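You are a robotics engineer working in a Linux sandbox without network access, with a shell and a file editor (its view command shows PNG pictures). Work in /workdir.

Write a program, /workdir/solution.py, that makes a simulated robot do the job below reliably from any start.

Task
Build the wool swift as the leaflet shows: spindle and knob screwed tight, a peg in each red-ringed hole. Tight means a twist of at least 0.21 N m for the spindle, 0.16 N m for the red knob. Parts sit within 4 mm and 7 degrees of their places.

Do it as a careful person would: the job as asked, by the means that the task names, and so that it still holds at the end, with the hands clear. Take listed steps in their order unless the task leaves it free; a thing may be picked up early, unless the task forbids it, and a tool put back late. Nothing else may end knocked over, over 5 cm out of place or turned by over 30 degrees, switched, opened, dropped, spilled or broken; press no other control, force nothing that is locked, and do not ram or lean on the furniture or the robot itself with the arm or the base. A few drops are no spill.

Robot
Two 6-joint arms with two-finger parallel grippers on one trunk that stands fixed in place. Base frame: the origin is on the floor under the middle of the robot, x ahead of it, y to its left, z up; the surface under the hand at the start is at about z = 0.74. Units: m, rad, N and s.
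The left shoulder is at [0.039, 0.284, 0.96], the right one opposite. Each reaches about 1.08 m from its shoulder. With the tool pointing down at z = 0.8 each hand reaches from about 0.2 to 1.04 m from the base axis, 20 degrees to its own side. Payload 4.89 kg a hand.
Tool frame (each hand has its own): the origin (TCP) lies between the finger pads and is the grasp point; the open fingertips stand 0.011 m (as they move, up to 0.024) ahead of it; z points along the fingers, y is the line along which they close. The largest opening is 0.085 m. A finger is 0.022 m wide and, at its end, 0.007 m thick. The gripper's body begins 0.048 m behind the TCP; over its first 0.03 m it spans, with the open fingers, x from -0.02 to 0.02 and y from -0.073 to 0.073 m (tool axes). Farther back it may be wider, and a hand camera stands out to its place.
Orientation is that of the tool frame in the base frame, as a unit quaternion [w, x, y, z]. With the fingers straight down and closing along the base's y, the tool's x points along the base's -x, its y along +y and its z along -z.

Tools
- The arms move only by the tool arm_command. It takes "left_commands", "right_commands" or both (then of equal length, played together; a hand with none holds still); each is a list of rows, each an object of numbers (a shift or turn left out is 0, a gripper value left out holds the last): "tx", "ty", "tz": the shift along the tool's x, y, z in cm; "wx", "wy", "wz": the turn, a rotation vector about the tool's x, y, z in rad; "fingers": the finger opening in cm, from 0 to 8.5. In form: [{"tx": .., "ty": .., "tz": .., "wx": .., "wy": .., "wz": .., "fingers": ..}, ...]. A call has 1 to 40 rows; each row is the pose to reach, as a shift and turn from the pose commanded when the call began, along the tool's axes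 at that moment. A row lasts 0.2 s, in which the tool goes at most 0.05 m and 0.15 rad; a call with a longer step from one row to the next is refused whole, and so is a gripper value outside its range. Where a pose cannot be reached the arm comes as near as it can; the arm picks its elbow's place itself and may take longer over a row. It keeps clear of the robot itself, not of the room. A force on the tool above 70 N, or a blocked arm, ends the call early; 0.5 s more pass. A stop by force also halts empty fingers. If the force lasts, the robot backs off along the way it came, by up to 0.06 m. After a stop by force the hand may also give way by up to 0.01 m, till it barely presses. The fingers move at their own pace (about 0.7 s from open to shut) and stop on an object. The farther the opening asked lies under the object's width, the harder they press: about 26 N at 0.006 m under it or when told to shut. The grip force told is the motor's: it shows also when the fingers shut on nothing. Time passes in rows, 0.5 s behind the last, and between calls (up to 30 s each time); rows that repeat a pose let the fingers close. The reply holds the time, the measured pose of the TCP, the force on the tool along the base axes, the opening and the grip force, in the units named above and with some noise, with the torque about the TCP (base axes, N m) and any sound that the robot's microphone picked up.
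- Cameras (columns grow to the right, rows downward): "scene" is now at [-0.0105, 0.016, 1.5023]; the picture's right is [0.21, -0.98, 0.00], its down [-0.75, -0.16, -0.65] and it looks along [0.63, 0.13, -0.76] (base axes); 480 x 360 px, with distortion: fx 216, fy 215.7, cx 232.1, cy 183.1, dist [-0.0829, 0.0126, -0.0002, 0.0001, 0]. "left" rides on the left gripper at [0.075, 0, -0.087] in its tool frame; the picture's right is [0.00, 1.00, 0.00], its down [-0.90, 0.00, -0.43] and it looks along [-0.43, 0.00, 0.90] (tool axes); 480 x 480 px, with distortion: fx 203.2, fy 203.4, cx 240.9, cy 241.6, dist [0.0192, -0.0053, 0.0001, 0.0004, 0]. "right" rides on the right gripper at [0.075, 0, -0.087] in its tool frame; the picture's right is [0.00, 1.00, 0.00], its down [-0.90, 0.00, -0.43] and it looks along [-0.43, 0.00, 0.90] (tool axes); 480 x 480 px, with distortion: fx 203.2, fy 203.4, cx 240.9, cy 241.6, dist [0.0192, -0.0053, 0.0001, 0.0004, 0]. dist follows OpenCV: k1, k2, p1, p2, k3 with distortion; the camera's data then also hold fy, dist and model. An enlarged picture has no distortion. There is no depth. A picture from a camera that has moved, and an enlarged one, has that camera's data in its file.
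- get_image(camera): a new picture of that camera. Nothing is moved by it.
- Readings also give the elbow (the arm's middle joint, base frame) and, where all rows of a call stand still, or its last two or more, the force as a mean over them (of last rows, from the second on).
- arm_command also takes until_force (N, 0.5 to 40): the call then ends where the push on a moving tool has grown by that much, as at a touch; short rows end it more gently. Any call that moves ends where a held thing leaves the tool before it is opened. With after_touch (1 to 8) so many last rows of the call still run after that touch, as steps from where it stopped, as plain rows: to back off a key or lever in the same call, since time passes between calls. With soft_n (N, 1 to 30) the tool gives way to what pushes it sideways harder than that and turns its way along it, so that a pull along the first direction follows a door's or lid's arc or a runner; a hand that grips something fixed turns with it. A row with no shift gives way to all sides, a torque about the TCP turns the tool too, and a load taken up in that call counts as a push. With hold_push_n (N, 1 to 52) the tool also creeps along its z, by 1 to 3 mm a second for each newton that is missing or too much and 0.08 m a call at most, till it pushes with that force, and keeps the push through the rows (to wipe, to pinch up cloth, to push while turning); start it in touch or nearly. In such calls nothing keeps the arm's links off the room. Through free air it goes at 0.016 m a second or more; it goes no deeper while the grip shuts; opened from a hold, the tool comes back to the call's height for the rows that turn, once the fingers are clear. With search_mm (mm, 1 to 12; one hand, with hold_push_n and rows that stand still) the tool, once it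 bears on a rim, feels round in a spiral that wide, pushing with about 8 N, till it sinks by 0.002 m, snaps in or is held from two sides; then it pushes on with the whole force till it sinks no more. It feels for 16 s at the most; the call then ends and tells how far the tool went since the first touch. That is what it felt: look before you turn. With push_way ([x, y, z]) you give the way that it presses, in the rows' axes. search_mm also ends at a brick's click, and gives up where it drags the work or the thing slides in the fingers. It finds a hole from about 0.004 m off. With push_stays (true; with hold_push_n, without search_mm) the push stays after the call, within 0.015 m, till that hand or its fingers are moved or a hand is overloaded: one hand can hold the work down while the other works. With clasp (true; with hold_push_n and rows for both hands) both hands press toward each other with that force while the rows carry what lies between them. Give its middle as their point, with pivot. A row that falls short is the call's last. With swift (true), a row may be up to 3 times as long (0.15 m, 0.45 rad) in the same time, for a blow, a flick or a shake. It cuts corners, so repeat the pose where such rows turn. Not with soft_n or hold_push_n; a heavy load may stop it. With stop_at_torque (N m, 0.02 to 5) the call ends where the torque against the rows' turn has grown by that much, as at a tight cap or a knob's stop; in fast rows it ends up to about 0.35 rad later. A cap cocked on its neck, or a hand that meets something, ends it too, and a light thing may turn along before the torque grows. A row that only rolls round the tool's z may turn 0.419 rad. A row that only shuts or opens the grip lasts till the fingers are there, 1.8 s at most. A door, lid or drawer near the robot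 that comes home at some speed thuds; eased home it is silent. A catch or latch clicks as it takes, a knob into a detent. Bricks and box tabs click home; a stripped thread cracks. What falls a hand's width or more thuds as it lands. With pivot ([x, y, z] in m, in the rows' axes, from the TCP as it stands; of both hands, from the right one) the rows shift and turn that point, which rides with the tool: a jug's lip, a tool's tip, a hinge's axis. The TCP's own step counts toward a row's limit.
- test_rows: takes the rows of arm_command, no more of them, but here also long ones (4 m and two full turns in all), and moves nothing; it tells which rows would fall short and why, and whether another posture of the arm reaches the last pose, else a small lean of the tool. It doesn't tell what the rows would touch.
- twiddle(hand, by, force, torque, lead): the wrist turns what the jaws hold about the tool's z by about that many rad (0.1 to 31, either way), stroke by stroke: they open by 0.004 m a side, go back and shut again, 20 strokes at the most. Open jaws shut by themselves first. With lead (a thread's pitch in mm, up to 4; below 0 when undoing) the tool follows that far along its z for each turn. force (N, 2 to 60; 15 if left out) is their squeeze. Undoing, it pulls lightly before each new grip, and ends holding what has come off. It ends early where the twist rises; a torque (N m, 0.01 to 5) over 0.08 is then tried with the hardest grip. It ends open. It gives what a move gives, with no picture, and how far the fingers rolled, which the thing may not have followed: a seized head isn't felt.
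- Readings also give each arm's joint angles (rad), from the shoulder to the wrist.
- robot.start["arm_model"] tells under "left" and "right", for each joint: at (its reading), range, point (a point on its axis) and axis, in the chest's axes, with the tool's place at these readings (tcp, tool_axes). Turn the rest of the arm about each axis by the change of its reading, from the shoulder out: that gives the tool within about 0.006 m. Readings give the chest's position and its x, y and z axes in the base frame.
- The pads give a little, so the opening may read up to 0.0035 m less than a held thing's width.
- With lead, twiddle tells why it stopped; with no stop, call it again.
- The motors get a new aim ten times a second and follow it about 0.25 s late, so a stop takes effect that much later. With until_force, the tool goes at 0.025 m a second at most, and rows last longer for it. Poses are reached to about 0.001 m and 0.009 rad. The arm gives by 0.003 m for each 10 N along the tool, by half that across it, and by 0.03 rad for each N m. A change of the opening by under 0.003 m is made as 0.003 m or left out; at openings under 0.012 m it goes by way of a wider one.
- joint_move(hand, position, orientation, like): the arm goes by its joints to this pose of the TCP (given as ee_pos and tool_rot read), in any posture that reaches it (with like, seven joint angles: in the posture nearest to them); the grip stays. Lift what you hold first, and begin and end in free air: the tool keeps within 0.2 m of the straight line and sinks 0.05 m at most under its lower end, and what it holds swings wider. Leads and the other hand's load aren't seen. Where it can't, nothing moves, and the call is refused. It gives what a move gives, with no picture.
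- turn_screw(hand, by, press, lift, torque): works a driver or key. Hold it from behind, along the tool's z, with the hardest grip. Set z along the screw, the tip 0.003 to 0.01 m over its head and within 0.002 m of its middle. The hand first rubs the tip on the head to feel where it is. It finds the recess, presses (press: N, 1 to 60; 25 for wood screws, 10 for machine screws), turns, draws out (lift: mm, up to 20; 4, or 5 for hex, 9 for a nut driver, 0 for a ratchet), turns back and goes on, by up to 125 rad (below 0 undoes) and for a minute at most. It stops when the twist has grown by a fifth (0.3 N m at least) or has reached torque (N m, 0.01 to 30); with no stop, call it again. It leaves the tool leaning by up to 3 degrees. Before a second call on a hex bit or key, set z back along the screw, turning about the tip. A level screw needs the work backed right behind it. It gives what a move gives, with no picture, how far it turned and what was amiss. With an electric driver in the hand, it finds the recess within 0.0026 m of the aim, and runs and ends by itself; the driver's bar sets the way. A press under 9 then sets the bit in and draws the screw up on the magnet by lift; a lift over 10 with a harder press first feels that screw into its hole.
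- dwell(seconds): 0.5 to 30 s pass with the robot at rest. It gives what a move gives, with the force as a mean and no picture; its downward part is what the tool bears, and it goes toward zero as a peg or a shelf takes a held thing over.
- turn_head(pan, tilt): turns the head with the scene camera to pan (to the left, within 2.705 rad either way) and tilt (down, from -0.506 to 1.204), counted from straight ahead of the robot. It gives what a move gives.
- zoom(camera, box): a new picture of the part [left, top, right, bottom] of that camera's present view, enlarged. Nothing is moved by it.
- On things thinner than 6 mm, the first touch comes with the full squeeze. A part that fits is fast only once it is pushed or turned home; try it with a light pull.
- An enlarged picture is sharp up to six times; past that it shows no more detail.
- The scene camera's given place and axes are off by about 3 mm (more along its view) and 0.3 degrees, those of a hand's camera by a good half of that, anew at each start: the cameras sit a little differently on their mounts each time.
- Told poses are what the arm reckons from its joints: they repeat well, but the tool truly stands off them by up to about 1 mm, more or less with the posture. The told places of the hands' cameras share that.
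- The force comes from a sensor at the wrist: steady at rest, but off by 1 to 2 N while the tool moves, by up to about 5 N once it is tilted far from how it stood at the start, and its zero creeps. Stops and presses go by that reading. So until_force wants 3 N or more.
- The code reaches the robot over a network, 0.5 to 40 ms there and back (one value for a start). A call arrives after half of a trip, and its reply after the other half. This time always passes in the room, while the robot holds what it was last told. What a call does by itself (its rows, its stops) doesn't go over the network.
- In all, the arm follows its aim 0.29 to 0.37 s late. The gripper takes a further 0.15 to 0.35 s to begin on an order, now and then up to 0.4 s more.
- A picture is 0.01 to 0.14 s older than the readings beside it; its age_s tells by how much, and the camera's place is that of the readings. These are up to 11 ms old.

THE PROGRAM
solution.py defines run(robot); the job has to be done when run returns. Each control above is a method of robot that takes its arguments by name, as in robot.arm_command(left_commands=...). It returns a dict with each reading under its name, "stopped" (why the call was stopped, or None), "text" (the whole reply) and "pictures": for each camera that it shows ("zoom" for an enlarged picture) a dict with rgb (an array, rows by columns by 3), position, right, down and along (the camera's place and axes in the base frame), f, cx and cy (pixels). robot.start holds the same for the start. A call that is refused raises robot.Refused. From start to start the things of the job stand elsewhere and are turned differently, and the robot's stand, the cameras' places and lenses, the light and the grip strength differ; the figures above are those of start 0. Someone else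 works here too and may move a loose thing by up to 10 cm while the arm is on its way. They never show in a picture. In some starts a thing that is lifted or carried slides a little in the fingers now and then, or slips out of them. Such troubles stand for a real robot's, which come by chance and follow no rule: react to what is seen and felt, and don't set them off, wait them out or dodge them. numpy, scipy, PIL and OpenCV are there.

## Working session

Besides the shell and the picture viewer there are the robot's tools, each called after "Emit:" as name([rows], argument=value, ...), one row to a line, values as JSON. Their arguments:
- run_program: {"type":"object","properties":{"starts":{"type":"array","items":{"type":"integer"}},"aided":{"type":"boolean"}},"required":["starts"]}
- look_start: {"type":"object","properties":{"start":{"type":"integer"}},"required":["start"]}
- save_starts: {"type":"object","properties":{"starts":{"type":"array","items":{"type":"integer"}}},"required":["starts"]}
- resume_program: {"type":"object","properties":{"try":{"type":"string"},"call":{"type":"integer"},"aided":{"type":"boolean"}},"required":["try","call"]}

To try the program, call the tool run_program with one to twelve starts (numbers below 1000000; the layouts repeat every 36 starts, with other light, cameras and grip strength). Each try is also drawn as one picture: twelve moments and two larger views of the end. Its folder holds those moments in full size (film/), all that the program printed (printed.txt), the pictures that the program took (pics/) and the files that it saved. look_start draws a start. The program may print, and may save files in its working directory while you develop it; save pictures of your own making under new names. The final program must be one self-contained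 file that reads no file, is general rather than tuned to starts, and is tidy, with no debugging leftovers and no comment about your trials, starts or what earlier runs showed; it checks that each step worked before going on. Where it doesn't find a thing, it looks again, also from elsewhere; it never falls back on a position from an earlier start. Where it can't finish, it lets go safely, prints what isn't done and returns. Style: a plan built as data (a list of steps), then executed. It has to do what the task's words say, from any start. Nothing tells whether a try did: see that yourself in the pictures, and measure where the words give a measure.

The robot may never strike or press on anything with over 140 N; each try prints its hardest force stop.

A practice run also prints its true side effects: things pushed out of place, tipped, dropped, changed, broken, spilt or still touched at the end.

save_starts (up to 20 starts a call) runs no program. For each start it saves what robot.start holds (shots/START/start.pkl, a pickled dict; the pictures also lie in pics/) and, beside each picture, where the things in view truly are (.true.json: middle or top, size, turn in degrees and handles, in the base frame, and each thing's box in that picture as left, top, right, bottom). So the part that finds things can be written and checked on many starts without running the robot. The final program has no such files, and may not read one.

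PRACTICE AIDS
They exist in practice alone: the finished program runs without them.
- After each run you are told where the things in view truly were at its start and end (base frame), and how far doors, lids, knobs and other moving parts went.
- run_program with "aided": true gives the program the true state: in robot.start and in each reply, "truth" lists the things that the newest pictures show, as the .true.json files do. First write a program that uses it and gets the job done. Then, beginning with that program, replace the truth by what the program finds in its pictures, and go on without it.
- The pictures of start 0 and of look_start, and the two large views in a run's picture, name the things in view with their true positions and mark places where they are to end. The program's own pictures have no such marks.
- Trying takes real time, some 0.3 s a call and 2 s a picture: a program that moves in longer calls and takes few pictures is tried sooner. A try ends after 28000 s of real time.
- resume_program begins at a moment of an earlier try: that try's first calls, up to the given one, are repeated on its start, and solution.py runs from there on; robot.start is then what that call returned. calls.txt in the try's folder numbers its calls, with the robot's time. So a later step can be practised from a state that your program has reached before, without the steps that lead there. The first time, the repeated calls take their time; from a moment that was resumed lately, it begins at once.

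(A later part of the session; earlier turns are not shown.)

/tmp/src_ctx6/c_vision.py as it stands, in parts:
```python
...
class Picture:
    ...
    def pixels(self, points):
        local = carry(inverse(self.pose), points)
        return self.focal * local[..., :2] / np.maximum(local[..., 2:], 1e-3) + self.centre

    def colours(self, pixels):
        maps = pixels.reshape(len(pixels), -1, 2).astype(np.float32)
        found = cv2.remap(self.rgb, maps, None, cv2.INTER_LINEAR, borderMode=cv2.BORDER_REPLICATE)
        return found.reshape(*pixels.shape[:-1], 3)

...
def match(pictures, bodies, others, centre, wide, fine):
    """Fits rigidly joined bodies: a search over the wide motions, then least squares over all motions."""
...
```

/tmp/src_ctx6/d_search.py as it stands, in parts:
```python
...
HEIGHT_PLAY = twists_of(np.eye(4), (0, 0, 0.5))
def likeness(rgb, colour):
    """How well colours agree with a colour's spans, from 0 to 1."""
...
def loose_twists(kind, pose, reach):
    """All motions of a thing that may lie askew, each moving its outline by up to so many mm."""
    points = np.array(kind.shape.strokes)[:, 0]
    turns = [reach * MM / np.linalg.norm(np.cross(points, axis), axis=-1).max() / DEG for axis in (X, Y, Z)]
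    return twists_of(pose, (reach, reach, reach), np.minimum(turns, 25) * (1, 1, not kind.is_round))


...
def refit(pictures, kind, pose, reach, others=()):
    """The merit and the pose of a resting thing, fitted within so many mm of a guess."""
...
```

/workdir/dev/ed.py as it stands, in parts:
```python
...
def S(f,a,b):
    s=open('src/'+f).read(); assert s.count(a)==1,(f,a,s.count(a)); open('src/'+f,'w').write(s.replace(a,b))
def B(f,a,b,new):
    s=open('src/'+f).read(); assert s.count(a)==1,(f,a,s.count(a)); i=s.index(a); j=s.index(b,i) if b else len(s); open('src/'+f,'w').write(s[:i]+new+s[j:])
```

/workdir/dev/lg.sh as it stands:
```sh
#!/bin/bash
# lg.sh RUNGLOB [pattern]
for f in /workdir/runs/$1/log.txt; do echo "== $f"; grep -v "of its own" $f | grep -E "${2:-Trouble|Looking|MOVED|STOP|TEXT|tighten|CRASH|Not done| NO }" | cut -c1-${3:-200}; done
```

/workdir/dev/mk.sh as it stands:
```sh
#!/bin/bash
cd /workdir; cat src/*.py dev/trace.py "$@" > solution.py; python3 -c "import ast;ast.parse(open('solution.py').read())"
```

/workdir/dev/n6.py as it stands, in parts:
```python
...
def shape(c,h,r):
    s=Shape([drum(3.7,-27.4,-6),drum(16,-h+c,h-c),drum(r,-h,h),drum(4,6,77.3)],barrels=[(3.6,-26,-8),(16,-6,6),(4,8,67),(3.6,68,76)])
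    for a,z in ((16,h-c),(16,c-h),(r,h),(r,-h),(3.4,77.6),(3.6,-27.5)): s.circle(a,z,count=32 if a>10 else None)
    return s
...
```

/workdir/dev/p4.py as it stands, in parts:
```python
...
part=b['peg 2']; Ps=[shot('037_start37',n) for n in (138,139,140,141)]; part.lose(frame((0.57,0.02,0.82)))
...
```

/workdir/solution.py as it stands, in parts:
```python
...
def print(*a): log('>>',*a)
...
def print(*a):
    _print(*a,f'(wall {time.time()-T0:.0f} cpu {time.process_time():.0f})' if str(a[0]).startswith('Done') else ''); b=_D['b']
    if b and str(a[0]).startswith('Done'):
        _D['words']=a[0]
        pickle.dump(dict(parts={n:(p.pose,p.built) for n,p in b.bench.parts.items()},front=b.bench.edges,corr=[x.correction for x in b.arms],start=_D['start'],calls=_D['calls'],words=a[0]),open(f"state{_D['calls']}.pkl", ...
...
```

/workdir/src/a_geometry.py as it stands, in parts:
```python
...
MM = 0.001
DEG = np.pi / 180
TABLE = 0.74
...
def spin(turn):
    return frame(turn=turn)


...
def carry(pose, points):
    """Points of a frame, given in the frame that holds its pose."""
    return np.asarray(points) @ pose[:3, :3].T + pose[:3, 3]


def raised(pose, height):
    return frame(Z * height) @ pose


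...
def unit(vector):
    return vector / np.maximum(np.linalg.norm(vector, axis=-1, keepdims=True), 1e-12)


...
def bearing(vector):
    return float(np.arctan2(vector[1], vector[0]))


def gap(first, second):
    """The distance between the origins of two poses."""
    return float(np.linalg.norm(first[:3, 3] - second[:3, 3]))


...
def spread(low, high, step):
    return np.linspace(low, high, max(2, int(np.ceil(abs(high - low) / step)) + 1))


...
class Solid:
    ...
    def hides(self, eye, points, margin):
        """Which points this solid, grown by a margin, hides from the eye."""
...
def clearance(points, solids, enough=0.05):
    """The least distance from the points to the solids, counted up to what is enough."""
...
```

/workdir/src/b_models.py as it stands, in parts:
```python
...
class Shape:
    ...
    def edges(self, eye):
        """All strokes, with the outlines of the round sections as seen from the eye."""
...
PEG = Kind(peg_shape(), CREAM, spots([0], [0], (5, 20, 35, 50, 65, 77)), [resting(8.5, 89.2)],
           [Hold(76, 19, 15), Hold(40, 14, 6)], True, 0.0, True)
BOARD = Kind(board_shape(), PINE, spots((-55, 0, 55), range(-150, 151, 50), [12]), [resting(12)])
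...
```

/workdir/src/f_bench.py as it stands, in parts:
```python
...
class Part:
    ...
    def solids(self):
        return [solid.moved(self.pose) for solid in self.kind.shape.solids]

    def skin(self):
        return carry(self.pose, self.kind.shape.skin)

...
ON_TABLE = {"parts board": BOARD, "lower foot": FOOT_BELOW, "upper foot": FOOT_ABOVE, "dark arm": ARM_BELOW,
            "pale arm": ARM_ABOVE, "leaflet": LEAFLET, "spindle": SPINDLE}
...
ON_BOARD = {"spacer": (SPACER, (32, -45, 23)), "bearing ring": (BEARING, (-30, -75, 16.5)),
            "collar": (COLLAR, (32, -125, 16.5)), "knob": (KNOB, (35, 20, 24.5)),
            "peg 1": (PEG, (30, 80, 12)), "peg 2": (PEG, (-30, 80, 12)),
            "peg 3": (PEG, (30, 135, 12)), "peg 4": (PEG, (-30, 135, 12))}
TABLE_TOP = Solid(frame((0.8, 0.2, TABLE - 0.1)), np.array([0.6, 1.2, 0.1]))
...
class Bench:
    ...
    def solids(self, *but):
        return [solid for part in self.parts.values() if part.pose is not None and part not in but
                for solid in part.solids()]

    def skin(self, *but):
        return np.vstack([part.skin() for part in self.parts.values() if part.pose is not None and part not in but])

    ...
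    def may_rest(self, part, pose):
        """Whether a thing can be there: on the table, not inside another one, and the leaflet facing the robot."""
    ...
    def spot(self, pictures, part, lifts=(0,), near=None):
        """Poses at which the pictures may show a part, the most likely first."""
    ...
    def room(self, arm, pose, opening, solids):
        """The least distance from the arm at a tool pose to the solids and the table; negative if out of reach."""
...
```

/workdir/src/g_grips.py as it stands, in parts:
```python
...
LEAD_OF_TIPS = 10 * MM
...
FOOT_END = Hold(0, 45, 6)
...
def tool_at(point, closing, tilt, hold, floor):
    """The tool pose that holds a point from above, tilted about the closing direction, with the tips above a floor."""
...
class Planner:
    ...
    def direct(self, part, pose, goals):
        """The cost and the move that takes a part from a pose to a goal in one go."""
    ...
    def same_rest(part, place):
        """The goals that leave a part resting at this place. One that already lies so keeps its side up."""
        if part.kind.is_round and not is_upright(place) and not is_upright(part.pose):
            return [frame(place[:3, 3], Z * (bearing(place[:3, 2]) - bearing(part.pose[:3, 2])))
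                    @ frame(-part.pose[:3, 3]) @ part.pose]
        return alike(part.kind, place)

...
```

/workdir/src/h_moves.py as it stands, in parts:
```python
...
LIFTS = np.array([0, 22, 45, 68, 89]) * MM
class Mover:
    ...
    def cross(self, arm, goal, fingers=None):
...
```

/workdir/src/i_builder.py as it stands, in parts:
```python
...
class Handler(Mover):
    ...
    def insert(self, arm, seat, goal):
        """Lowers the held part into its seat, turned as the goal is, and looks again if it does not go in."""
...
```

```bash
cd /workdir && python3 - <<'E'
import sys; sys.path.insert(0,'dev')
from ed import *
S('c_vision.py','"""One picture with its camera\'s pose, corrected once its mount is known, and the solids of the hand that took it."""','"""A picture with its camera\'s pose, corrected once its mount is known, and the solids of the camera\'s hand."""')
S('c_vision.py','''        for solids, margin, ends in ((own, -0.25 * MM, points), (others, 0.8 * MM, nearer), (self.hand, 1.5 * MM, points)):
            for solid in solids:
                shown[shown] &= ~solid.hides(self.eye, ends[shown], margin)
''','''        for solids, margin, ends in ((own, -0.25, points), (others, 0.8, nearer), (self.hand, 1.5, points)):
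            for solid in solids:
                shown[shown] &= ~solid.hides(self.eye, ends[shown], margin * MM)
''')
S('c_vision.py','''    def shows(self, points''','''    def colours_at(self, points):
        return self.colours(self.pixels(points)[None])[0]

    def shows(self, points''')
S('d_search.py','likeness(picture.colours(picture.pixels(points)[None])[0], kind.colour)[picture.shows(points, (), others)]\n             for picture in pictures]','likeness(picture.colours_at(points), kind.colour)[picture.shows(points, (), others)]\n             for picture in pictures]')
S('d_search.py','''        cells = np.clip(np.rint((points[:, :2] - self.LOW) / self.CELL).astype(int), 0, np.array(self.steepness.shape) - 1)
        taken = np.zeros(self.steepness.shape, np.uint8)
''','''        taken = np.zeros(self.steepness.shape, np.uint8)
        cells = np.clip(np.rint((points[:, :2] - self.LOW) / self.CELL).astype(int), 0, np.array(taken.shape) - 1)
''')
S('d_search.py','''    middle, ring = (np.median(picture.colours(picture.pixels(face + radius * np.array(level_directions(45)))[None])[..., 0])
                    for radius in (1.5 * MM, 8 * MM))
''','''    middle, ring = (np.median(picture.colours_at(face + radius * MM * level_directions(45))[:, 0])
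                    for radius in (1.5, 8))
''')
S('a_geometry.py','return [spin(Z * angle * DEG)[:3, 0] for angle in range(0, 360, step)]','return np.array([toward(angle) for angle in range(0, 360, step)])')
S('a_geometry.py','def level_directions(','''def toward(degrees):
    """The level direction with this bearing."""
    return np.array([np.cos(degrees * DEG), np.sin(degrees * DEG), 0.0])


def level_directions(''')
S('h_moves.py','radius * np.array(level_directions(45))','radius * level_directions(45)')
S('f_bench.py','spokes = [spin(Z * angle * DEG)[:3, 0] for angle in (45, 135, 225, 315)]','spokes = [toward(angle) for angle in (45, 135, 225, 315)]')
S('i_builder.py','star = [spin(Z * (first + 135 * tip) * DEG)[:3, 0] * radius * MM for tip','star = [toward(first + 135 * tip) * radius * MM for tip')
B('i_builder.py','PECKS = np.array','\n\nclass Handler','''PECKS = MM * np.array([1.2 * toward(angle) for angle in (0, 120, 240, 60, 180, 300)]
                      + [2.2 * toward(angle) for angle in range(30, 1100, 108)])
''')
S('d_search.py','''    near = [picture for picture in pictures if picture.shows(carry(pose, kind.spots)).any()]
    if not near:
        return 0.0, pose
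    if kind.is_round:
        near = [max(near, key=lambda picture: picture.shows(carry(pose, kind.spots)).sum() + unit(picture.eye - pose[:3, 3])[2])]
''','''    points = carry(pose, kind.spots)
    near = [picture for picture in pictures if picture.shows(points).any()]
    if not near:
        return 0.0, pose
    if kind.is_round:
        near = [max(near, key=lambda picture: picture.shows(points).sum() + unit(picture.eye - pose[:3, 3])[2])]
''')
S('e_arm.py','"""How awkward a tool pose is; infinite if it, or the place just above it, is out of reach or under the other arm."""','"""How awkward a tool pose is; infinite under the other arm, or if it or the place above is out of reach."""')
S('f_bench.py','''        if part.kind is BOARD:
            kit = [self[name] for name in ON_BOARD if self[name].pose is not None and not self[name].built]
            return [part] + [each for each in kit if part.pose is not None and clearance(each.skin(), part.solids()) < 2 * MM]
''','''        if part.kind is BOARD and part.pose is not None:
            kit = [self[name] for name in ON_BOARD if self[name].pose is not None and not self[name].built]
            return [part] + [each for each in kit if clearance(each.skin(), part.solids()) < 2 * MM]
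''')
S('f_bench.py','''                poses = [hole @ lean for lean in leans]
                fits = [match(pictures, [(PEG.shape, pose)], others, hole[:3, 3], twists, HEIGHT_PLAY) for pose in poses]
''','''                poses, mouth = [hole @ lean for lean in leans], hole[:3, 3]
                fits = [match(pictures, [(PEG.shape, pose)], others, mouth, twists, HEIGHT_PLAY) for pose in poses]
''')
S('f_bench.py','''        guesses = itertools.islice((pose for pose in guesses if self.may_rest(part, pose)), 8 if is_lost and not lift else 4)
        return [refit(pictures, part.kind, pose, 12 if lift else 6) for pose in guesses]
''','''        guesses = (pose for pose in guesses if self.may_rest(part, pose))
        return [refit(pictures, part.kind, pose, 12 if lift else 6)
                for pose in itertools.islice(guesses, 8 if is_lost and not lift else 4)]
''')
S('f_bench.py','''        tall = [solid for name in (*ON_BOARD, "leaflet") if self[name].pose is not None for solid in self[name].solids()]
''','''        tall = self.solids(*(self[name] for name in ON_TABLE if name != "leaflet"))
''')
S('f_bench.py','''        places = itertools.product(spread(self.edges[0] + 0.12, 0.72, 0.02), spread(-0.15, 0.45, 0.02), range(0, 180, 15))
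''','''        xs, ys = spread(self.edges[0] + 0.12, 0.72, 0.02), spread(-0.15, 0.45, 0.02)
        places = itertools.product(xs, ys, range(0, 180, 15))
''')
S('g_grips.py','''                options += [(cost + extra, (arm, hold, tool, (hold.width + gape) * MM)) for gape, extra in ((16, 0), (9, 0.8))]
''','''                for gape, extra in ((16, 0), (9, 0.8)):
                    options.append((cost + extra, (arm, hold, tool, (hold.width + gape) * MM)))
''')
S('g_grips.py','''            further, move = self.direct(part, part.pose, [raised(goal, LEAD_OF_TIPS) for goal in self.same_rest(part, place)])
''','''            goals = [raised(goal, LEAD_OF_TIPS) for goal in self.same_rest(part, place)]
            further, move = self.direct(part, part.pose, goals)
''')
S('g_grips.py','"""The next move that brings a part toward a goal, or None. A toppled ring or knob is first stood up, by quarter turns."""','"""The next move that brings a part toward a goal, or None. A toppled ring or knob is first stood up."""')
S('g_grips.py','"""The arm, its tool pose with the shut tips on a lying part, and the stroke that rolls the part into more room."""','"""The arm, its tool pose with the shut tips on a lying part, and the stroke that rolls the part clear."""')
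S('g_grips.py','''            tool = tool_at(foot.pose[:3, 3] + outward * 0.105, flip * np.cross(Z, outward), flip * tilt * DEG, FOOT_END, TABLE)
''','''            end = foot.pose[:3, 3] + outward * 0.105
            tool = tool_at(end, flip * np.cross(Z, outward), flip * tilt * DEG, FOOT_END, TABLE)
''')
S('g_grips.py','''        options = []
        for arm, side, flip in itertools.product(self.arms, (1, -1), (1, -1)):''','''        solids, options = self.bench.solids(), []
        for arm, side, flip in itertools.product(self.arms, (1, -1), (1, -1)):''')
S('g_grips.py','ARM_SIDE.opening, self.bench.solids()), pair))[1]','ARM_SIDE.opening, solids), pair))[1]')
B('h_moves.py','SURVEYS = (','HIGH = 1.06','''SURVEYS = ((("left", 0.5, 0.5, 0, 0), ("left", 0.8, 0.5, 0, 10),
            ("right", 0.5, -0.15, 0, 0), ("right", 0.8, -0.15, 0, 10)),
           (("right", 0.62, -0.3, 90, 0), ("right", 0.8, -0.05, 0, 20), ("right", 0.5, 0.1, 0, 0),
            ("left", 0.75, 0.2, 0, 10), ("left", 0.62, 0.65, -90, 0)))
''')
S('h_moves.py','''                least = min(least, clearance(carry(pose @ arm.grasp, arm.held.kind.shape.skin[::2]), solids + [TABLE_TOP]))
''','''                load = carry(pose @ arm.grasp, arm.held.kind.shape.skin[::2])
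                least = min(least, clearance(load, solids + [TABLE_TOP]))
''')
S('h_moves.py','''            guesses = self.bench.spot(pictures, part, LIFTS, last)
            fresh = (pose for pose in guesses if all(gap(pose, old) > 6 * MM or pose[:3, 2] @ old[:3, 2] < 0.9 for old in tried))
''','''            fresh = (pose for pose in self.bench.spot(pictures, part, LIFTS, last)
                     if all(gap(pose, old) > 6 * MM or pose[:3, 2] @ old[:3, 2] < 0.9 for old in tried))
''')
S('h_moves.py','''        others = self.bench.solids(part)
        found = match([picture], [(kind.shape, part.pose)], others, middle, loose_twists(kind, part.pose, 10), HEIGHT_PLAY)
''','''        others, twists = self.bench.solids(part), loose_twists(kind, part.pose, 10)
        found = match([picture], [(kind.shape, part.pose)], others, middle, twists, HEIGHT_PLAY)
''')
S('i_builder.py','reply["fingers rolled"]','reply.get("fingers rolled", 0.0)')
E
python3 dev/lint.py | grep -v "unused local"; cd dev; python3 p4.py | head -6; python3 p3.py | tail -1; cat n9.py | head -20
```

```text
unknown attributes ['Refused', 'start', 'x']
long lines 0 of 2133
[ 0.6433 -0.0398  0.7485] -0.2 None 0.5s
right [ 0.5685 -0.0257  0.7831] (6.2 25.5 -0.0)
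[ 0.6464 -0.027   0.7485] 12.5 r w14/23 lean0 VIA [ 0.45 -0.1 ] 9.3s
l w34/50 lean53 VIA [0.7 0.2] 0.0 11.5s
l w34/50 lean46 VIA [0.65 0.3 ] 1.0 3.6s
l w34/50 lean0 1.0 0.6s
3.6s [array([ 0.61 , -0.032,  0.749]), array([ 0.613, -0.032,  0.749]), array([ 0.774, -0.141,  0.805])]
from off import *
for s in (map(int,sys.argv[1:]) if sys.argv[1:] else sorted(RUNS)):
    pics=[shot(RUNS[s],n) for n in range(1,9)]; T={}
    for p in pics:
        for t in p.d['truth'] or []: T[t['name']]=t
    b=Bench(); out=[]; b.edges=TopView(pics,TABLE).table_edges()
    for name in ON_TABLE:
        part=b[name]; F=sorted(b.sightings(pics,part,part.kind.rests[0],0),key=lambda e:-e[0])
        if name=='leaflet': part.pose=F[0][1]; out.append(f'lea {F[0][0]:.2f}'); continue
        if name not in T: part.pose=F[0][1]; out.append(f'{name[:3]} ?{F[0][0]:.2f}/{max([m for m,p in F[1:] if gap(p,F[0][1])>0.03],default=0):.2f}')
        else:
            ok=lambda p:np.linalg.norm((carry(p,Z*0.025*(name=='spindle'))-T[name]['centre'])[:2])<(0.03 if name=='spindle' else 0.012)
            t=max([m for m,p in F if ok(p)],default=0); f=max([m for m,p in F if not ok(p)],default=0); out.append(f'{name[:3]} {t:.2f}/{f:.2f}'+'!!'*int(t<f+0.1 or t<0.45))
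        part.pose=F[0][1]
        if name=='parts board': b.stock_board(pics)
    print(s,np.round(b.edges,2),' '.join(out),flush=True)
```

```bash
cd /workdir/dev && python3 n9.py 7 10 15 18 && cd .. && dev/mk.sh
```

```text
7 [ 0.41 -0.41  0.89] par 0.88/0.33 low 0.81/0.18 upp 0.75/0.25 dar 0.69/0.33 pal 0.91/0.31 lea 0.93 spi 0.37/0.42!!
10 [ 0.35 -0.42  0.89] par 0.81/0.27 low 0.75/0.00 upp 0.72/0.23 dar 0.80/0.38 pal 0.95/0.31 lea 0.62 spi 0.72/0.44
15 [ 0.35 -0.41  0.9 ] par 0.91/0.35 low 0.67/0.27 upp 0.60/0.22 dar 0.63/0.43 pal 0.75/0.30 lea 0.27 spi 0.84/0.38
18 [ 0.29 -0.56  0.75] par 0.55/0.26 low 0.58/0.20 upp 0.58/0.15 dar 0.74/0.29 pal 0.90/0.23 lea 0.57 spi 0.91/0.55
```

Emit:
run_program(starts=[43,46], aided=true)

```text
start 43: the program ran to its end; ended at 1140 s after 378 calls; force stops 0; side effects: none; picture: runs/043_start43/film.png
truly, at the start (base frame, m): lower foot middle [0.814, 0.372, 0.753], turned 3.0 degrees; upper foot middle [0.643, 0.097, 0.753], turned -72.0 degrees; wooden spacer middle [0.734, -0.195, 0.775], turned -99.0 degrees; bearing ring middle [0.713, -0.129, 0.768], turned -99.0 degrees; dark arm middle [0.758, 0.466, 0.749], turned -2.0 degrees; pale arm middle [0.892, 0.582, 0.749], turned 0.0 degrees; brass collar middle [0.654, -0.182, 0.768], turned -99.0 degrees; peg middle [0.921, -0.161, 0.798], turned -99.0 degrees; peg middle [0.912, -0.22, 0.798], turned -99.0 degrees; peg middle [0.867, -0.153, 0.798], turned -99.0 degrees; peg middle [0.857, -0.212, 0.798], turned -99.0 degrees; spindle middle [0.884, 0.163, 0.753], turned 37.0 degrees; red knob middle [0.797, -0.208, 0.776], turned -99.0 degrees; parts board middle [0.783, -0.17, 0.752], turned -99.0 degrees
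truly, at the end (base frame, m): lower foot middle [0.549, 0.078, 0.753], turned -60.0 degrees; upper foot middle [0.549, 0.078, 0.753], turned 30.0 degrees; wooden spacer middle [0.549, 0.078, 0.791], turned -84.0 degrees; bearing ring middle [0.549, 0.078, 0.806], turned -82.0 degrees; dark arm middle [0.549, 0.078, 0.82], turned -14.0 degrees; pale arm middle [0.549, 0.078, 0.82], turned 75.0 degrees; brass collar middle [0.549, 0.078, 0.833], turned -59.0 degrees; peg middle [0.511, -0.067, 0.863], turned -90.0 degrees; peg middle [0.587, 0.223, 0.863], turned -73.0 degrees; peg middle [0.403, 0.115, 0.863], turned -87.0 degrees; peg middle [0.694, 0.041, 0.863], turned -74.0 degrees; spindle middle [0.549, 0.078, 0.798], turned -180.0 degrees; red knob middle [0.549, 0.078, 0.852], turned -84.0 degrees
0 troubles; [378 1140s] >> Done: move the hands clear. (wall 1293 cpu 83)

start 46: the program ran to its end; ended at 1152 s after 346 calls; force stops 0; side effects: none; picture: runs/043_start46/film.png
truly, at the start (base frame, m): lower foot middle [0.819, 0.309, 0.753], turned 12.0 degrees; upper foot middle [0.894, 0.098, 0.753], turned -96.0 degrees; wooden spacer middle [0.659, -0.198, 0.775], turned -83.0 degrees; bearing ring middle [0.622, -0.14, 0.768], turned -83.0 degrees; dark arm middle [0.782, 0.468, 0.749], turned 9.0 degrees; pale arm middle [0.785, 0.605, 0.749], turned 6.0 degrees; brass collar middle [0.58, -0.207, 0.768], turned -83.0 degrees; peg middle [0.831, -0.115, 0.798], turned -83.0 degrees; peg middle [0.838, -0.175, 0.798], turned -83.0 degrees; peg middle [0.776, -0.122, 0.798], turned -83.0 degrees; peg middle [0.783, -0.181, 0.798], turned -83.0 degrees; spindle middle [0.935, -0.263, 0.753], turned 89.0 degrees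; red knob middle [0.724, -0.193, 0.776], turned -83.0 degrees; parts board middle [0.7, -0.161, 0.752], turned -83.0 degrees
truly, at the end (base frame, m): lower foot middle [0.497, 0.113, 0.753], turned 44.0 degrees; upper foot middle [0.497, 0.113, 0.753], turned 134.0 degrees; wooden spacer middle [0.497, 0.113, 0.791], turned -77.0 degrees; dark arm middle [0.497, 0.113, 0.82], turned -90.0 degrees; pale arm middle [0.497, 0.113, 0.82], turned -1.0 degrees; brass collar middle [0.497, 0.113, 0.833], turned -46.0 degrees; peg middle [0.647, 0.111, 0.863], turned -61.0 degrees; peg middle [0.348, 0.116, 0.864], turned -46.0 degrees; peg middle [0.496, -0.037, 0.863], turned -76.0 degrees; peg middle [0.498, 0.263, 0.863], turned -31.0 degrees; spindle middle [0.497, 0.113, 0.798], turned 102.0 degrees; red knob middle [0.497, 0.113, 0.852], turned -78.0 degrees; sieve plate middle [0.66, -0.83, 0.752], turned -90.0 degrees; lavender basket middle [0.72, -0.745, 0.775], turned -90.0 degrees
0 troubles; [346 1152s] >> Done: move the hands clear. (wall 1240 cpu 86)
```

```bash
cd /workdir; dev/lg.sh "043_*" "Trouble|Looking|MOVED|STOP|TEXT|tighten|CRASH|Not done|VIA|NONE" 170
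```

```text
== /workdir/runs/043_start43/log.txt
[65 159s]   plan spindle l w32/48 lean0 yaw44 [0.869 0.142 0.757] VIA [0.75 0.1 ]
[67 169s]   plan spindle l w32/48 lean0 yaw37 [0.867 0.147 0.757] VIA [0.75 0.1 ]
[128 433s]   tighten True zero -0.08 21 28 16 30 34 41 46 | lower foot:-59/0.753 dark arm:-2/0.749 spindle:-162/0.798 red knob:-99/0.776 -> lower foot:-60/0.753 dark arm:
[272 934s]   STOP twiddle it turns too hard, or the strokes slip, at about 0.48 N m
[291 956s]   tighten True zero 0.01 30 33 29 29 24 17 14 11 8 1 20 40 44 | lower foot:-60/0.753 dark arm:-22/0.82 spindle:-178/0.798 red knob:-82/0.852 -> lower foot:-60/
== /workdir/runs/043_start46/log.txt
[66 159s]   plan spindle r w32/48 lean0 yaw88 [ 0.934 -0.283  0.757] VIA [0.71 0.  ]
[69 180s]   plan spindle r w32/48 lean0 yaw89 [ 0.936 -0.287  0.757] VIA [0.71 0.  ]
[112 482s]   STOP twiddle it turns too hard, or the strokes slip, at about 0.14 N m
[122 500s]   tighten True zero 0.02 34 47 46 | lower foot:45/0.753 dark arm:9/0.749 spindle:126/0.798 red knob:-83/0.776 -> lower foot:44/0.753 dark arm:9/0.749 spindle:1
[245 946s]   STOP twiddle it turns too hard, or the strokes slip, at about 0.31 N m
[261 969s]   tighten True zero -0.00 25 30 28 26 20 16 8 21 38 45 | lower foot:44/0.753 dark arm:-102/0.82 spindle:109/0.798 red knob:-70/0.852 -> lower foot:44/0.753 dar
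```

```bash
cd /workdir && cat src/*.py > solution.py && wc -l solution.py && python3 dev/lint.py | grep -v "unused local"; python3 -c "import ast;ast.parse(open('/workdir/solution.py').read());print('ok')"; grep -n -i -E "truth|trace|open\(|pickle|imwrite|save|debug|start [0-9]|trial|earlier run" solution.py | head -30; ls src
```

```text
2133 solution.py
unknown attributes ['Refused', 'start', 'x']
long lines 0 of 2133
ok
a_geometry.py
b_models.py
c_vision.py
d_search.py
e_arm.py
f_bench.py
g_grips.py
h_moves.py
i_builder.py
j_plan.py
```

```bash
cd /workdir && sed -n 1,520p solution.py
```

```text
"""Builds the wool swift of the leaflet with two arms and their hand cameras.

Every part has a small model. A survey finds the parts roughly, and before each grasp and each
fit the model's edges are matched to a close picture. The leaflet's steps are listed in PLAN.
"""
import functools
import itertools
from dataclasses import dataclass, field, replace

import cv2
import numpy as np
from scipy.optimize import linprog
from scipy.spatial.transform import Rotation

MM = 0.001
DEG = np.pi / 180
TABLE = 0.74
X, Y, Z = np.eye(3)


class Trouble(Exception):
    """A step did not go as it should."""


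def succeeds(action, *arguments):
    try:
        action(*arguments)
    except Trouble as trouble:
        print(f"Trouble: {trouble}.")
        return False
    return True


# ---------------------------------------------------------------- poses and solids

def frame(place=(0, 0, 0), turn=(0, 0, 0)):
    """A 4 x 4 pose from a place and a rotation vector."""
    pose = np.eye(4)
    pose[:3, :3] = cv2.Rodrigues(np.array(turn, float))[0]
    pose[:3, 3] = place
    return pose


def spin(turn):
    return frame(turn=turn)


def inverse(pose):
    back = np.eye(4)
    back[:3, :3] = pose[:3, :3].T
    back[:3, 3] = -pose[:3, :3].T @ pose[:3, 3]
    return back


def carry(pose, points):
    """Points of a frame, given in the frame that holds its pose."""
    return np.asarray(points) @ pose[:3, :3].T + pose[:3, 3]


def raised(pose, height):
    return frame(Z * height) @ pose


def turned_about(pose, centre, turn):
    return frame(centre, turn) @ frame(-np.asarray(centre)) @ pose


def turn_of(pose):
    return Rotation.from_matrix(pose[:3, :3]).as_rotvec()


def unit(vector):
    return vector / np.maximum(np.linalg.norm(vector, axis=-1, keepdims=True), 1e-12)


def swing(start, end):
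    """The shortest turn from one direction to another."""
    axis = np.cross(start, end)
    return unit(axis) * np.arctan2(np.linalg.norm(axis), np.dot(start, end))


def angle_between(first, second):
    return float(np.arctan2(np.linalg.norm(np.cross(first, second)), np.dot(first, second)))


def wrapped(angle, period=2 * np.pi):
    return (angle + period / 2) % period - period / 2


def bearing(vector):
    return float(np.arctan2(vector[1], vector[0]))


def gap(first, second):
    """The distance between the origins of two poses."""
    return float(np.linalg.norm(first[:3, 3] - second[:3, 3]))


def gap_across(first, second):
    """The distance between the origins of two poses, seen from above."""
    return float(np.linalg.norm(first[:2, 3] - second[:2, 3]))


def toward(degrees):
    """The level direction with this bearing."""
    return np.array([np.cos(degrees * DEG), np.sin(degrees * DEG), 0.0])


def level_directions(step=15):
    return np.array([toward(angle) for angle in range(0, 360, step)])


def spread(low, high, step):
    return np.linspace(low, high, max(2, int(np.ceil(abs(high - low) / step)) + 1))


def crowding(distance, least, enough):
    """Zero with enough room, rising to one at the least that will do, and infinite below that."""
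    return np.inf if distance < least else max(0.0, (enough - distance) / (enough - least))


def cheapest(options, judge, patience=np.inf):
    """The best of (cost, option) pairs. A slow judge turns an option into (further cost, result)."""
    best, choice = np.inf, None
    for cost, option in sorted(options, key=lambda pair: pair[0]):
        if cost >= best or patience <= 0:
            break
        further, result = judge(option)
        patience -= np.isfinite(further)
        if cost + further < best:
            best, choice = cost + further, result
    return best, choice


@dataclass
class Solid:
    """A box, or a cylinder along its own z, with these half sizes."""
    pose: np.ndarray
    half: np.ndarray
    is_round: bool = False

    def moved(self, pose):
        return Solid(pose @ self.pose, self.half, self.is_round)

    def local(self, points):
        return (points - self.pose[:3, 3]) @ self.pose[:3, :3]

    def distance(self, points):
        """The signed distance of each point from the surface."""
        local = np.abs(self.local(points))
        if self.is_round:
            over = np.stack([np.hypot(local[..., 0], local[..., 1]), local[..., 2]], -1) - self.half[1:]
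        else:
            over = local - self.half
        return np.linalg.norm(np.maximum(over, 0), axis=-1) + np.minimum(over.max(-1), 0)

    def hides(self, eye, points, margin):
        """Which points this solid, grown by a margin, hides from the eye."""
        start = self.local(eye)
        way = self.local(points) - start
        way[np.abs(way) < 1e-9] = 1e-9
        half = np.maximum(self.half + margin, 1e-5)
        ends = np.stack([(-half - start) / way, (half - start) / way])
        enter, leave = ends.min(0).max(-1), ends.max(0).min(-1)
        if self.is_round:
            square = (way[:, :2] ** 2).sum(-1)
            middle = -(way[:, :2] @ start[:2]) / square
            chord = np.sqrt(np.maximum(middle ** 2 - (start[:2] @ start[:2] - half[0] ** 2) / square, 0))
            enter, leave = np.maximum(enter, middle - chord), np.minimum(leave, middle + chord)
        return np.maximum(enter, 0) < np.minimum(leave, 1)

    def skin(self, step):
        """Points spread over the surface."""
        axes = [spread(-half, half, step) for half in self.half]
        if self.is_round:
            angles = spread(0, 2 * np.pi, step / self.half[0])[1:]
            points = [(self.half[0] * np.cos(a), self.half[0] * np.sin(a), z) for a in angles for z in axes[2]]
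            points += [(0, 0, -self.half[2]), (0, 0, self.half[2])]
        else:
            grid = np.stack(np.meshgrid(*axes), -1).reshape(-1, 3)
            points = grid[(np.abs(grid) > self.half - 1e-9).any(-1)]
        return carry(self.pose, points)


def block(xs, ys, zs):
    """A box from its spans in mm."""
    spans = np.array([xs, ys, zs]) * MM
    return Solid(frame(spans.mean(1)), np.abs(spans[:, 1] - spans[:, 0]) / 2)


def drum(radius, low, high):
    """A cylinder round the z axis from its measures in mm."""
    return Solid(frame(Z * (low + high) / 2 * MM), np.array([radius, radius, (high - low) / 2]) * MM, True)


def clearance(points, solids, enough=0.05):
    """The least distance from the points to the solids, counted up to what is enough."""
    low, high = points.min(0), points.max(0)
    middle, radius = (low + high) / 2, np.linalg.norm(high - low) / 2
    least = enough
    for solid in solids:
        if np.linalg.norm(solid.pose[:3, 3] - middle) - np.linalg.norm(solid.half) - radius < least:
            least = min(least, float(solid.distance(points).min()))
    return least


# ---------------------------------------------------------------- the parts' and the hand's shapes

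@dataclass
class Shape:
    """What a thing fills and shows. Edges are short strokes: (middle, half span) pairs."""
    solids: list
    strokes: list = field(default_factory=list)
    barrels: list = field(default_factory=list)

    def line(self, start, end, step=6):
        start, end = np.array(start, float), np.array(end, float)
        count = int(np.ceil(np.linalg.norm(end - start) / step))
        span = (end - start) / count
        self.strokes += [np.array([start + span * (i + 0.5), span / 2]) * MM for i in range(count)]

    def circle(self, radius, z, x=0, count=None):
        count = count or int(np.clip(radius * 3, 16, 48))
        angles = np.arange(2 * count + 1) * np.pi / count
        rim = np.stack([x + radius * np.cos(angles), radius * np.sin(angles), np.full_like(angles, z)], -1) * MM
        self.strokes += [np.array([rim[i], (rim[i + 1] - rim[i - 1]) / 2]) for i in range(1, 2 * count, 2)]

    def edges(self, eye):
        """All strokes, with the outlines of the round sections as seen from the eye."""
        outline = Shape([])
        for radius, low, high in self.barrels:
            opening = np.arccos(min(1.0, radius * MM / max(np.hypot(*eye[:2]), 1e-6)))
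            for angle in bearing(eye) + np.array([opening, -opening]):
                x, y = radius * np.cos(angle), radius * np.sin(angle)
                outline.line((x, y, low), (x, y, high), step=2.5)
        return np.array(self.strokes + outline.strokes)

    def skin(self):
        return np.vstack([solid.skin(6 * MM) for solid in self.solids])


def bar_shape(length, width, height, notch_up, peg_holes=()):
    """A bar with a half-lap notch and a bore in its middle. The origin is the bar's middle."""
    x, y, z, notch = length / 2, width / 2, height / 2, width / 2 + 0.9
    shape = Shape([block((notch, x), (-y, y), (-z, z)), block((-x, -notch), (-y, y), (-z, z)),
                   block((-notch - 1, notch + 1), (-y, y), (-z, 0) if notch_up else (0, z))])
    open_z = z if notch_up else -z
    for side in (1, -1):
        shape.line((-x, side * y, -open_z), (x, side * y, -open_z))
        shape.line((-notch, side * y, 0), (notch, side * y, 0))
        shape.line((side * notch, -y, open_z), (side * notch, y, open_z), step=5)
        for level in (z, -z):
            shape.line((side * x, -y, level), (side * x, y, level), step=3)
        for end in (1, -1):
            shape.line((end * notch, side * y, open_z), (end * x, side * y, open_z))
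        for along in peg_holes:
            shape.circle(5.4, z, side * along, count=12)
            if along == RED_RING:
                shape.circle(13.0, z, side * along)
    shape.circle(4.25, 0 if notch_up else z, count=20)
    return shape


def notch_shape():
    """The two edges that show on top of a foot only if its notch is up."""
    shape = Shape([])
    for x in (-23.4, 23.4):
        shape.line((x, -19, 13), (x, 19, 13), step=9)
    return shape


def ring_shape(radius, height):
    shape = Shape([drum(radius, -height / 2, height / 2)], barrels=[(radius, -height / 2, height / 2)])
    shape.circle(radius, height / 2)
    shape.circle(radius, -height / 2)
    shape.circle(5.7, height / 2)
    return shape


def spindle_shape():
    """The origin is the middle of the thumb wheel; z runs along the long shaft."""
    shape = Shape([drum(3.7, -27.4, -6), drum(16, -6, 6), drum(15, -7, 7), drum(4, 6, 77)],
                  barrels=[(3.6, -26, -8), (16, -6, 6), (4, 8, 67), (3.6, 68, 76)])
    for radius, z in ((16, 6), (16, -6), (15, 7), (15, -7), (3, 78), (3.6, -27.5)):
        shape.circle(radius, z, count=32 if radius > 10 else 16)
    return shape


def knob_shape():
    shape = Shape([drum(15.4, -12.5, 1), drum(14.4, 1, 8.5), drum(7, 8.5, 12.5)])
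    for radius, z in ((16.1, -12.5), (15.3, 8.5), (5, -12.5)):
        shape.circle(radius, z)
    return shape


def peg_shape():
    """The origin is the middle of the shoulder that rests on the arm; the head is up."""
    shape = Shape([drum(5, -15, 0), drum(8.5, 0, 5), drum(7, 5, 73), drum(9.5, 73, 80), drum(5, 80, 85)],
                  barrels=[(5, -14, -1), (8.5, 0, 5), (7, 11, 66), (9.5, 73, 80)])
    for radius, z in ((8.5, 0), (9.5, 80), (5, -14.5)):
        shape.circle(radius, z)
    return shape


def board_shape():
    shape = Shape([block((-65, 65), (-160, 160), (-12, 12))])
    corners = [(65, 160), (-65, 160), (-65, -160), (65, -160)]
    for z in (12, -12):
        for start, end in zip(corners, corners[1:] + corners[:1]):
            shape.line((*start, z), (*end, z))
    return shape


def leaflet_shape():
    """A card that leans back along +x. The origin is the middle of its lower edge."""
    slope = np.array([0.58, 0, 0.815])
    shape = Shape([Solid(frame(slope * 163 * MM + X * 3 * MM, swing(Z, slope)), np.array([2, 210, 163]) * MM),
                   block((25, 190), (-210, 210), (0, 25))])
    shape.line((0, -210, 2), (0, 210, 2))
    for y in (-210, 210):
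        shape.line((0, y, 2), slope * 80 + (0, y, 2), step=3)
    return shape


def tip_reach(opening):
    """How far the fingertips stand ahead of the TCP."""
    return float(np.interp(opening / MM, (20, 36, 45, 60, 70, 85), (24, 22.9, 21.7, 18.8, 16, 10.8))) * MM


def hand_solids(opening):
    """The gripper, its camera and the wrist in the tool frame."""
    half, tip = opening / MM / 2, tip_reach(opening) / MM
    solids = [block((-17, 17), (-17, 17), (-60, -48)), block((-17, 17), (-40, 40), (-100, -60)),
              block((-53, -30), (-16, 16), (-120, -80)), drum(40, -142, -95), drum(45, -290, -142)]
    for side in (1, -1):
        solids += [block((-11, 11), (side * half, side * (half + 7)), (tip - 7, tip)),
                   block((-11, 11), (side * half, side * (half + 13.5)), (tip - 38, tip - 6.5)),
                   block((-15, 15), (side * (half + 1), side * (half + 32)), (tip - 56, tip - 38))]
        links = [((half + 7, tip - 43), (12.7, -76), 19.5), ((half + 26, tip - 50), (63, -62 - half * 0.66), 17.5)]
        for start, end, width in links:
            start, end = (np.array([0, side * y, z]) * MM for y, z in (start, end))
            solids.append(Solid(frame((start + end) / 2, swing(Z, unit(start - end))),
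                                np.array([width * MM, 6 * MM, np.linalg.norm(end - start) / 2 + 5 * MM])))
    return solids


@functools.cache
def hand_skin(opening_mm):
    solids = hand_solids(opening_mm * MM) + [CAMERA_BODY]
    return np.vstack([solid.skin(12 * MM if solid.is_round else 6 * MM) for solid in solids])


CAMERA_BODY = block((66, 102), (-22, 22), (-116, -78))
RED_RING = 150
PEG_HOLES = (80, 115, RED_RING, 180)

# Colours as spans of log(red / green), log(blue / green) and brightness.
GREEN = ((-0.45, -0.08), (-0.35, -0.05), (0.1, 0.9))
BROWN = ((0.17, 0.70), (-0.70, -0.05), (0.1, 0.72))
CREAM = ((0.00, 0.14), (-0.32, -0.07), (0.6, 1.1))
PINE = ((0.04, 0.28), (-0.55, -0.12), (0.45, 1.1))
BRASS = ((0.03, 0.35), (-1.20, -0.25), (0.3, 1.1))
RED = ((0.55, 2.50), (-0.25, 0.20), (0.0, 0.7))
WHITE = ((-0.04, 0.05), (-0.06, 0.04), (0.7, 1.1))
STEEL = ((-0.32, 0.10), (-0.10, 0.28), (0.05, 1.1))


@dataclass
class Hold:
    """Where the pads may take a part, in mm: how high on its axis, its width there, how far the tips
    may pass that point, how far along a bar, and whether they close along the axis."""
    height: float
    width: float
    depth: float
    aside: float = 0.0
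    on_faces: bool = False
    cost: float = 0.0

    @property
    def opening(self):
        return (self.width + 14) * MM


@dataclass(eq=False)
class Kind:
    """A sort of thing: its shape, its colour at some spots, its ways to rest on a flat top and to be held."""
    shape: Shape
    colour: tuple
    spots: np.ndarray
    rests: list
    holds: list = field(default_factory=list)
    is_round: bool = False
    period: float = np.pi
    has_tip: bool = False

    @property
    def radius(self):
        return float(np.linalg.norm(np.array(self.shape.strokes)[:, 0], axis=-1).max())

    def period_at(self, pose):
        """After what turn about the vertical the thing looks the same; zero if after any."""
        return self.period if is_upright(pose) else 2 * np.pi


def is_upright(pose):
    return abs(pose[2, 2]) > 0.9


def spots(xs, ys, zs):
    return np.array(list(itertools.product(xs, ys, zs)), float) * MM


def resting(height, lean=0.0):
    return frame(Z * height * MM, Y * lean * DEG)


def bar_kind(length, width, height, notch_up, colour, peg_holes=()):
    along = [x for x in np.linspace(-length / 2 + 6, length / 2 - 6, 14) if abs(abs(x) - RED_RING) > 14 and abs(x) > 28]
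    depth = height / 2 - 2
    holds = [Hold(0, width, depth, width / 2 + 15), Hold(0, width, depth, -width / 2 - 15, cost=0.7),
             Hold(0, width, depth, width / 2 + 35, cost=1.5)]
    return Kind(bar_shape(length, width, height, notch_up, peg_holes), colour,
                spots(along, (-width / 3.2, width / 3.2), [height / 2]), [resting(height / 2)], holds)


def ring_kind(radius, height, colour):
    middle = (radius + 6) / 2 / np.sqrt(2)
    return Kind(ring_shape(radius, height), colour, spots((-middle, middle), (-middle, middle), [height / 4]),
                [resting(height / 2), resting(radius, 90)], [Hold(0, 2 * radius, 8)], True, 0.0)


FOOT_BELOW = bar_kind(260, 45, 26, True, GREEN)
FOOT_ABOVE = bar_kind(260, 45, 26, False, GREEN)
ARM_BELOW = bar_kind(400, 36, 18, True, BROWN, PEG_HOLES)
ARM_ABOVE = bar_kind(400, 36, 18, False, CREAM, PEG_HOLES)
SPACER = ring_kind(19, 22, BROWN)
BEARING = ring_kind(21, 9, WHITE)
COLLAR = ring_kind(13, 9, BRASS)
KNOB = Kind(knob_shape(), RED, spots((-7, 7), (-7, 7), [4]), [resting(12.5), resting(17, 90), resting(12.5, 180)],
            [Hold(-4, 34, 6)], True, 0.0)
WHEEL = Hold(0, 32, 12)
SHAFT = Hold(27, 8, 6)
SPINDLE = Kind(spindle_shape(), STEEL, spots([0], [0], (-15, 0, 20, 40, 60)), [resting(16.8, 99.8)],
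               [SHAFT, WHEEL, Hold(0, 14, -5.5, on_faces=True, cost=0.8)], True, 0.0, True)
PEG = Kind(peg_shape(), CREAM, spots([0], [0], (5, 20, 35, 50, 65, 77)), [resting(8.5, 89.2)],
           [Hold(76, 19, 15), Hold(40, 14, 6)], True, 0.0, True)
BOARD = Kind(board_shape(), PINE, spots((-55, 0, 55), range(-150, 151, 50), [12]), [resting(12)])
LEAFLET = Kind(leaflet_shape(), WHITE, spots([5], range(-200, 201, 25), [7]), [resting(0)], period=2 * np.pi)


# ---------------------------------------------------------------- pictures and edge matching

MATCHED, WELL_MATCHED = 0.55, 0.78


class Picture:
    """A picture with its camera's pose, corrected once its mount is known, and the solids of the camera's hand."""

    def __init__(self, data, correction, hand):
        self.told = frame(data["position"])
        self.told[:3, :3] = np.stack([data["right"], data["down"], data["along"]], -1)
        self.pose = self.told if correction is None else self.told @ correction
        self.doubt = twists_of(np.eye(4), (0, 0, 8 if correction is None else 0))
        self.focal = float(data["f"])
        self.centre = np.array([data["cx"], data["cy"]], float)
        self.rgb = cv2.GaussianBlur(np.asarray(data["rgb"], np.float32) / 255, (0, 0), 0.8)
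        self.hand = hand

    @property
    def eye(self):
        return self.pose[:3, 3]

    def pixels(self, points):
        local = carry(inverse(self.pose), points)
        return self.focal * local[..., :2] / np.maximum(local[..., 2:], 1e-3) + self.centre

    def colours(self, pixels):
        maps = pixels.reshape(len(pixels), -1, 2).astype(np.float32)
        found = cv2.remap(self.rgb, maps, None, cv2.INTER_LINEAR, borderMode=cv2.BORDER_REPLICATE)
        return found.reshape(*pixels.shape[:-1], 3)

    def colours_at(self, points):
        return self.colours(self.pixels(points)[None])[0]

    def shows(self, points, own=(), others=()):
        """Which points lie in the picture, hidden neither by their own thing nor by anything else."""
        pixels = self.pixels(points)
        shown = ((pixels > 3) & (pixels < np.array(self.rgb.shape[1::-1]) - 4)).all(-1)
        nearer = points + 2 * MM * unit(self.eye - points)
        for solids, margin, ends in ((own, -0.25, points), (others, 0.8, nearer), (self.hand, 1.5, points)):
            for solid in solids:
                shown[shown] &= ~solid.hides(self.eye, ends[shown], margin * MM)
        return shown


class EdgeProfiles:
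    """How strongly a picture changes across each visible stroke of a model, near where it is expected."""

    def __init__(self, picture, bodies, others, reach):
        own = [solid.moved(pose) for shape, pose in bodies for solid in shape.solids]
        points, spans = [], []
        for shape, pose in bodies:
            strokes = shape.edges(carry(inverse(pose), picture.eye))
            points.append(carry(pose, strokes[:, 0]))
            spans.append(strokes[:, 1] @ pose[:3, :3].T)
        points, spans = np.vstack(points), np.vstack(spans)
        shown = picture.shows(points, own, others)
        self.picture, self.points = picture, points[shown]
        self.pixels = picture.pixels(self.points)
        along = picture.pixels(self.points + spans[shown]) - self.pixels
        self.normals = unit(along)[:, ::-1] * (1, -1)
        self.scale = picture.focal / np.linalg.norm(self.points - picture.eye, axis=-1)
        self.half = int(min(reach * self.scale.max(initial=0), 150)) + 4
        self.strength = np.zeros((len(self.points), 2 * self.half + 1), np.float32)
        if len(self.points):
            across = np.arange(-self.half - 1, self.half + 2)[None, :, None, None] * self.normals[:, None, None]
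            taps = np.linspace(-0.8, 0.8, 5)[None, None, :, None] * along[:, None, None]
            colour = picture.colours(self.pixels[:, None, None] + across + taps).mean(2)
            self.strength = np.linalg.norm(colour[:, 2:] - colour[:, :-2], axis=-1) / 2
```

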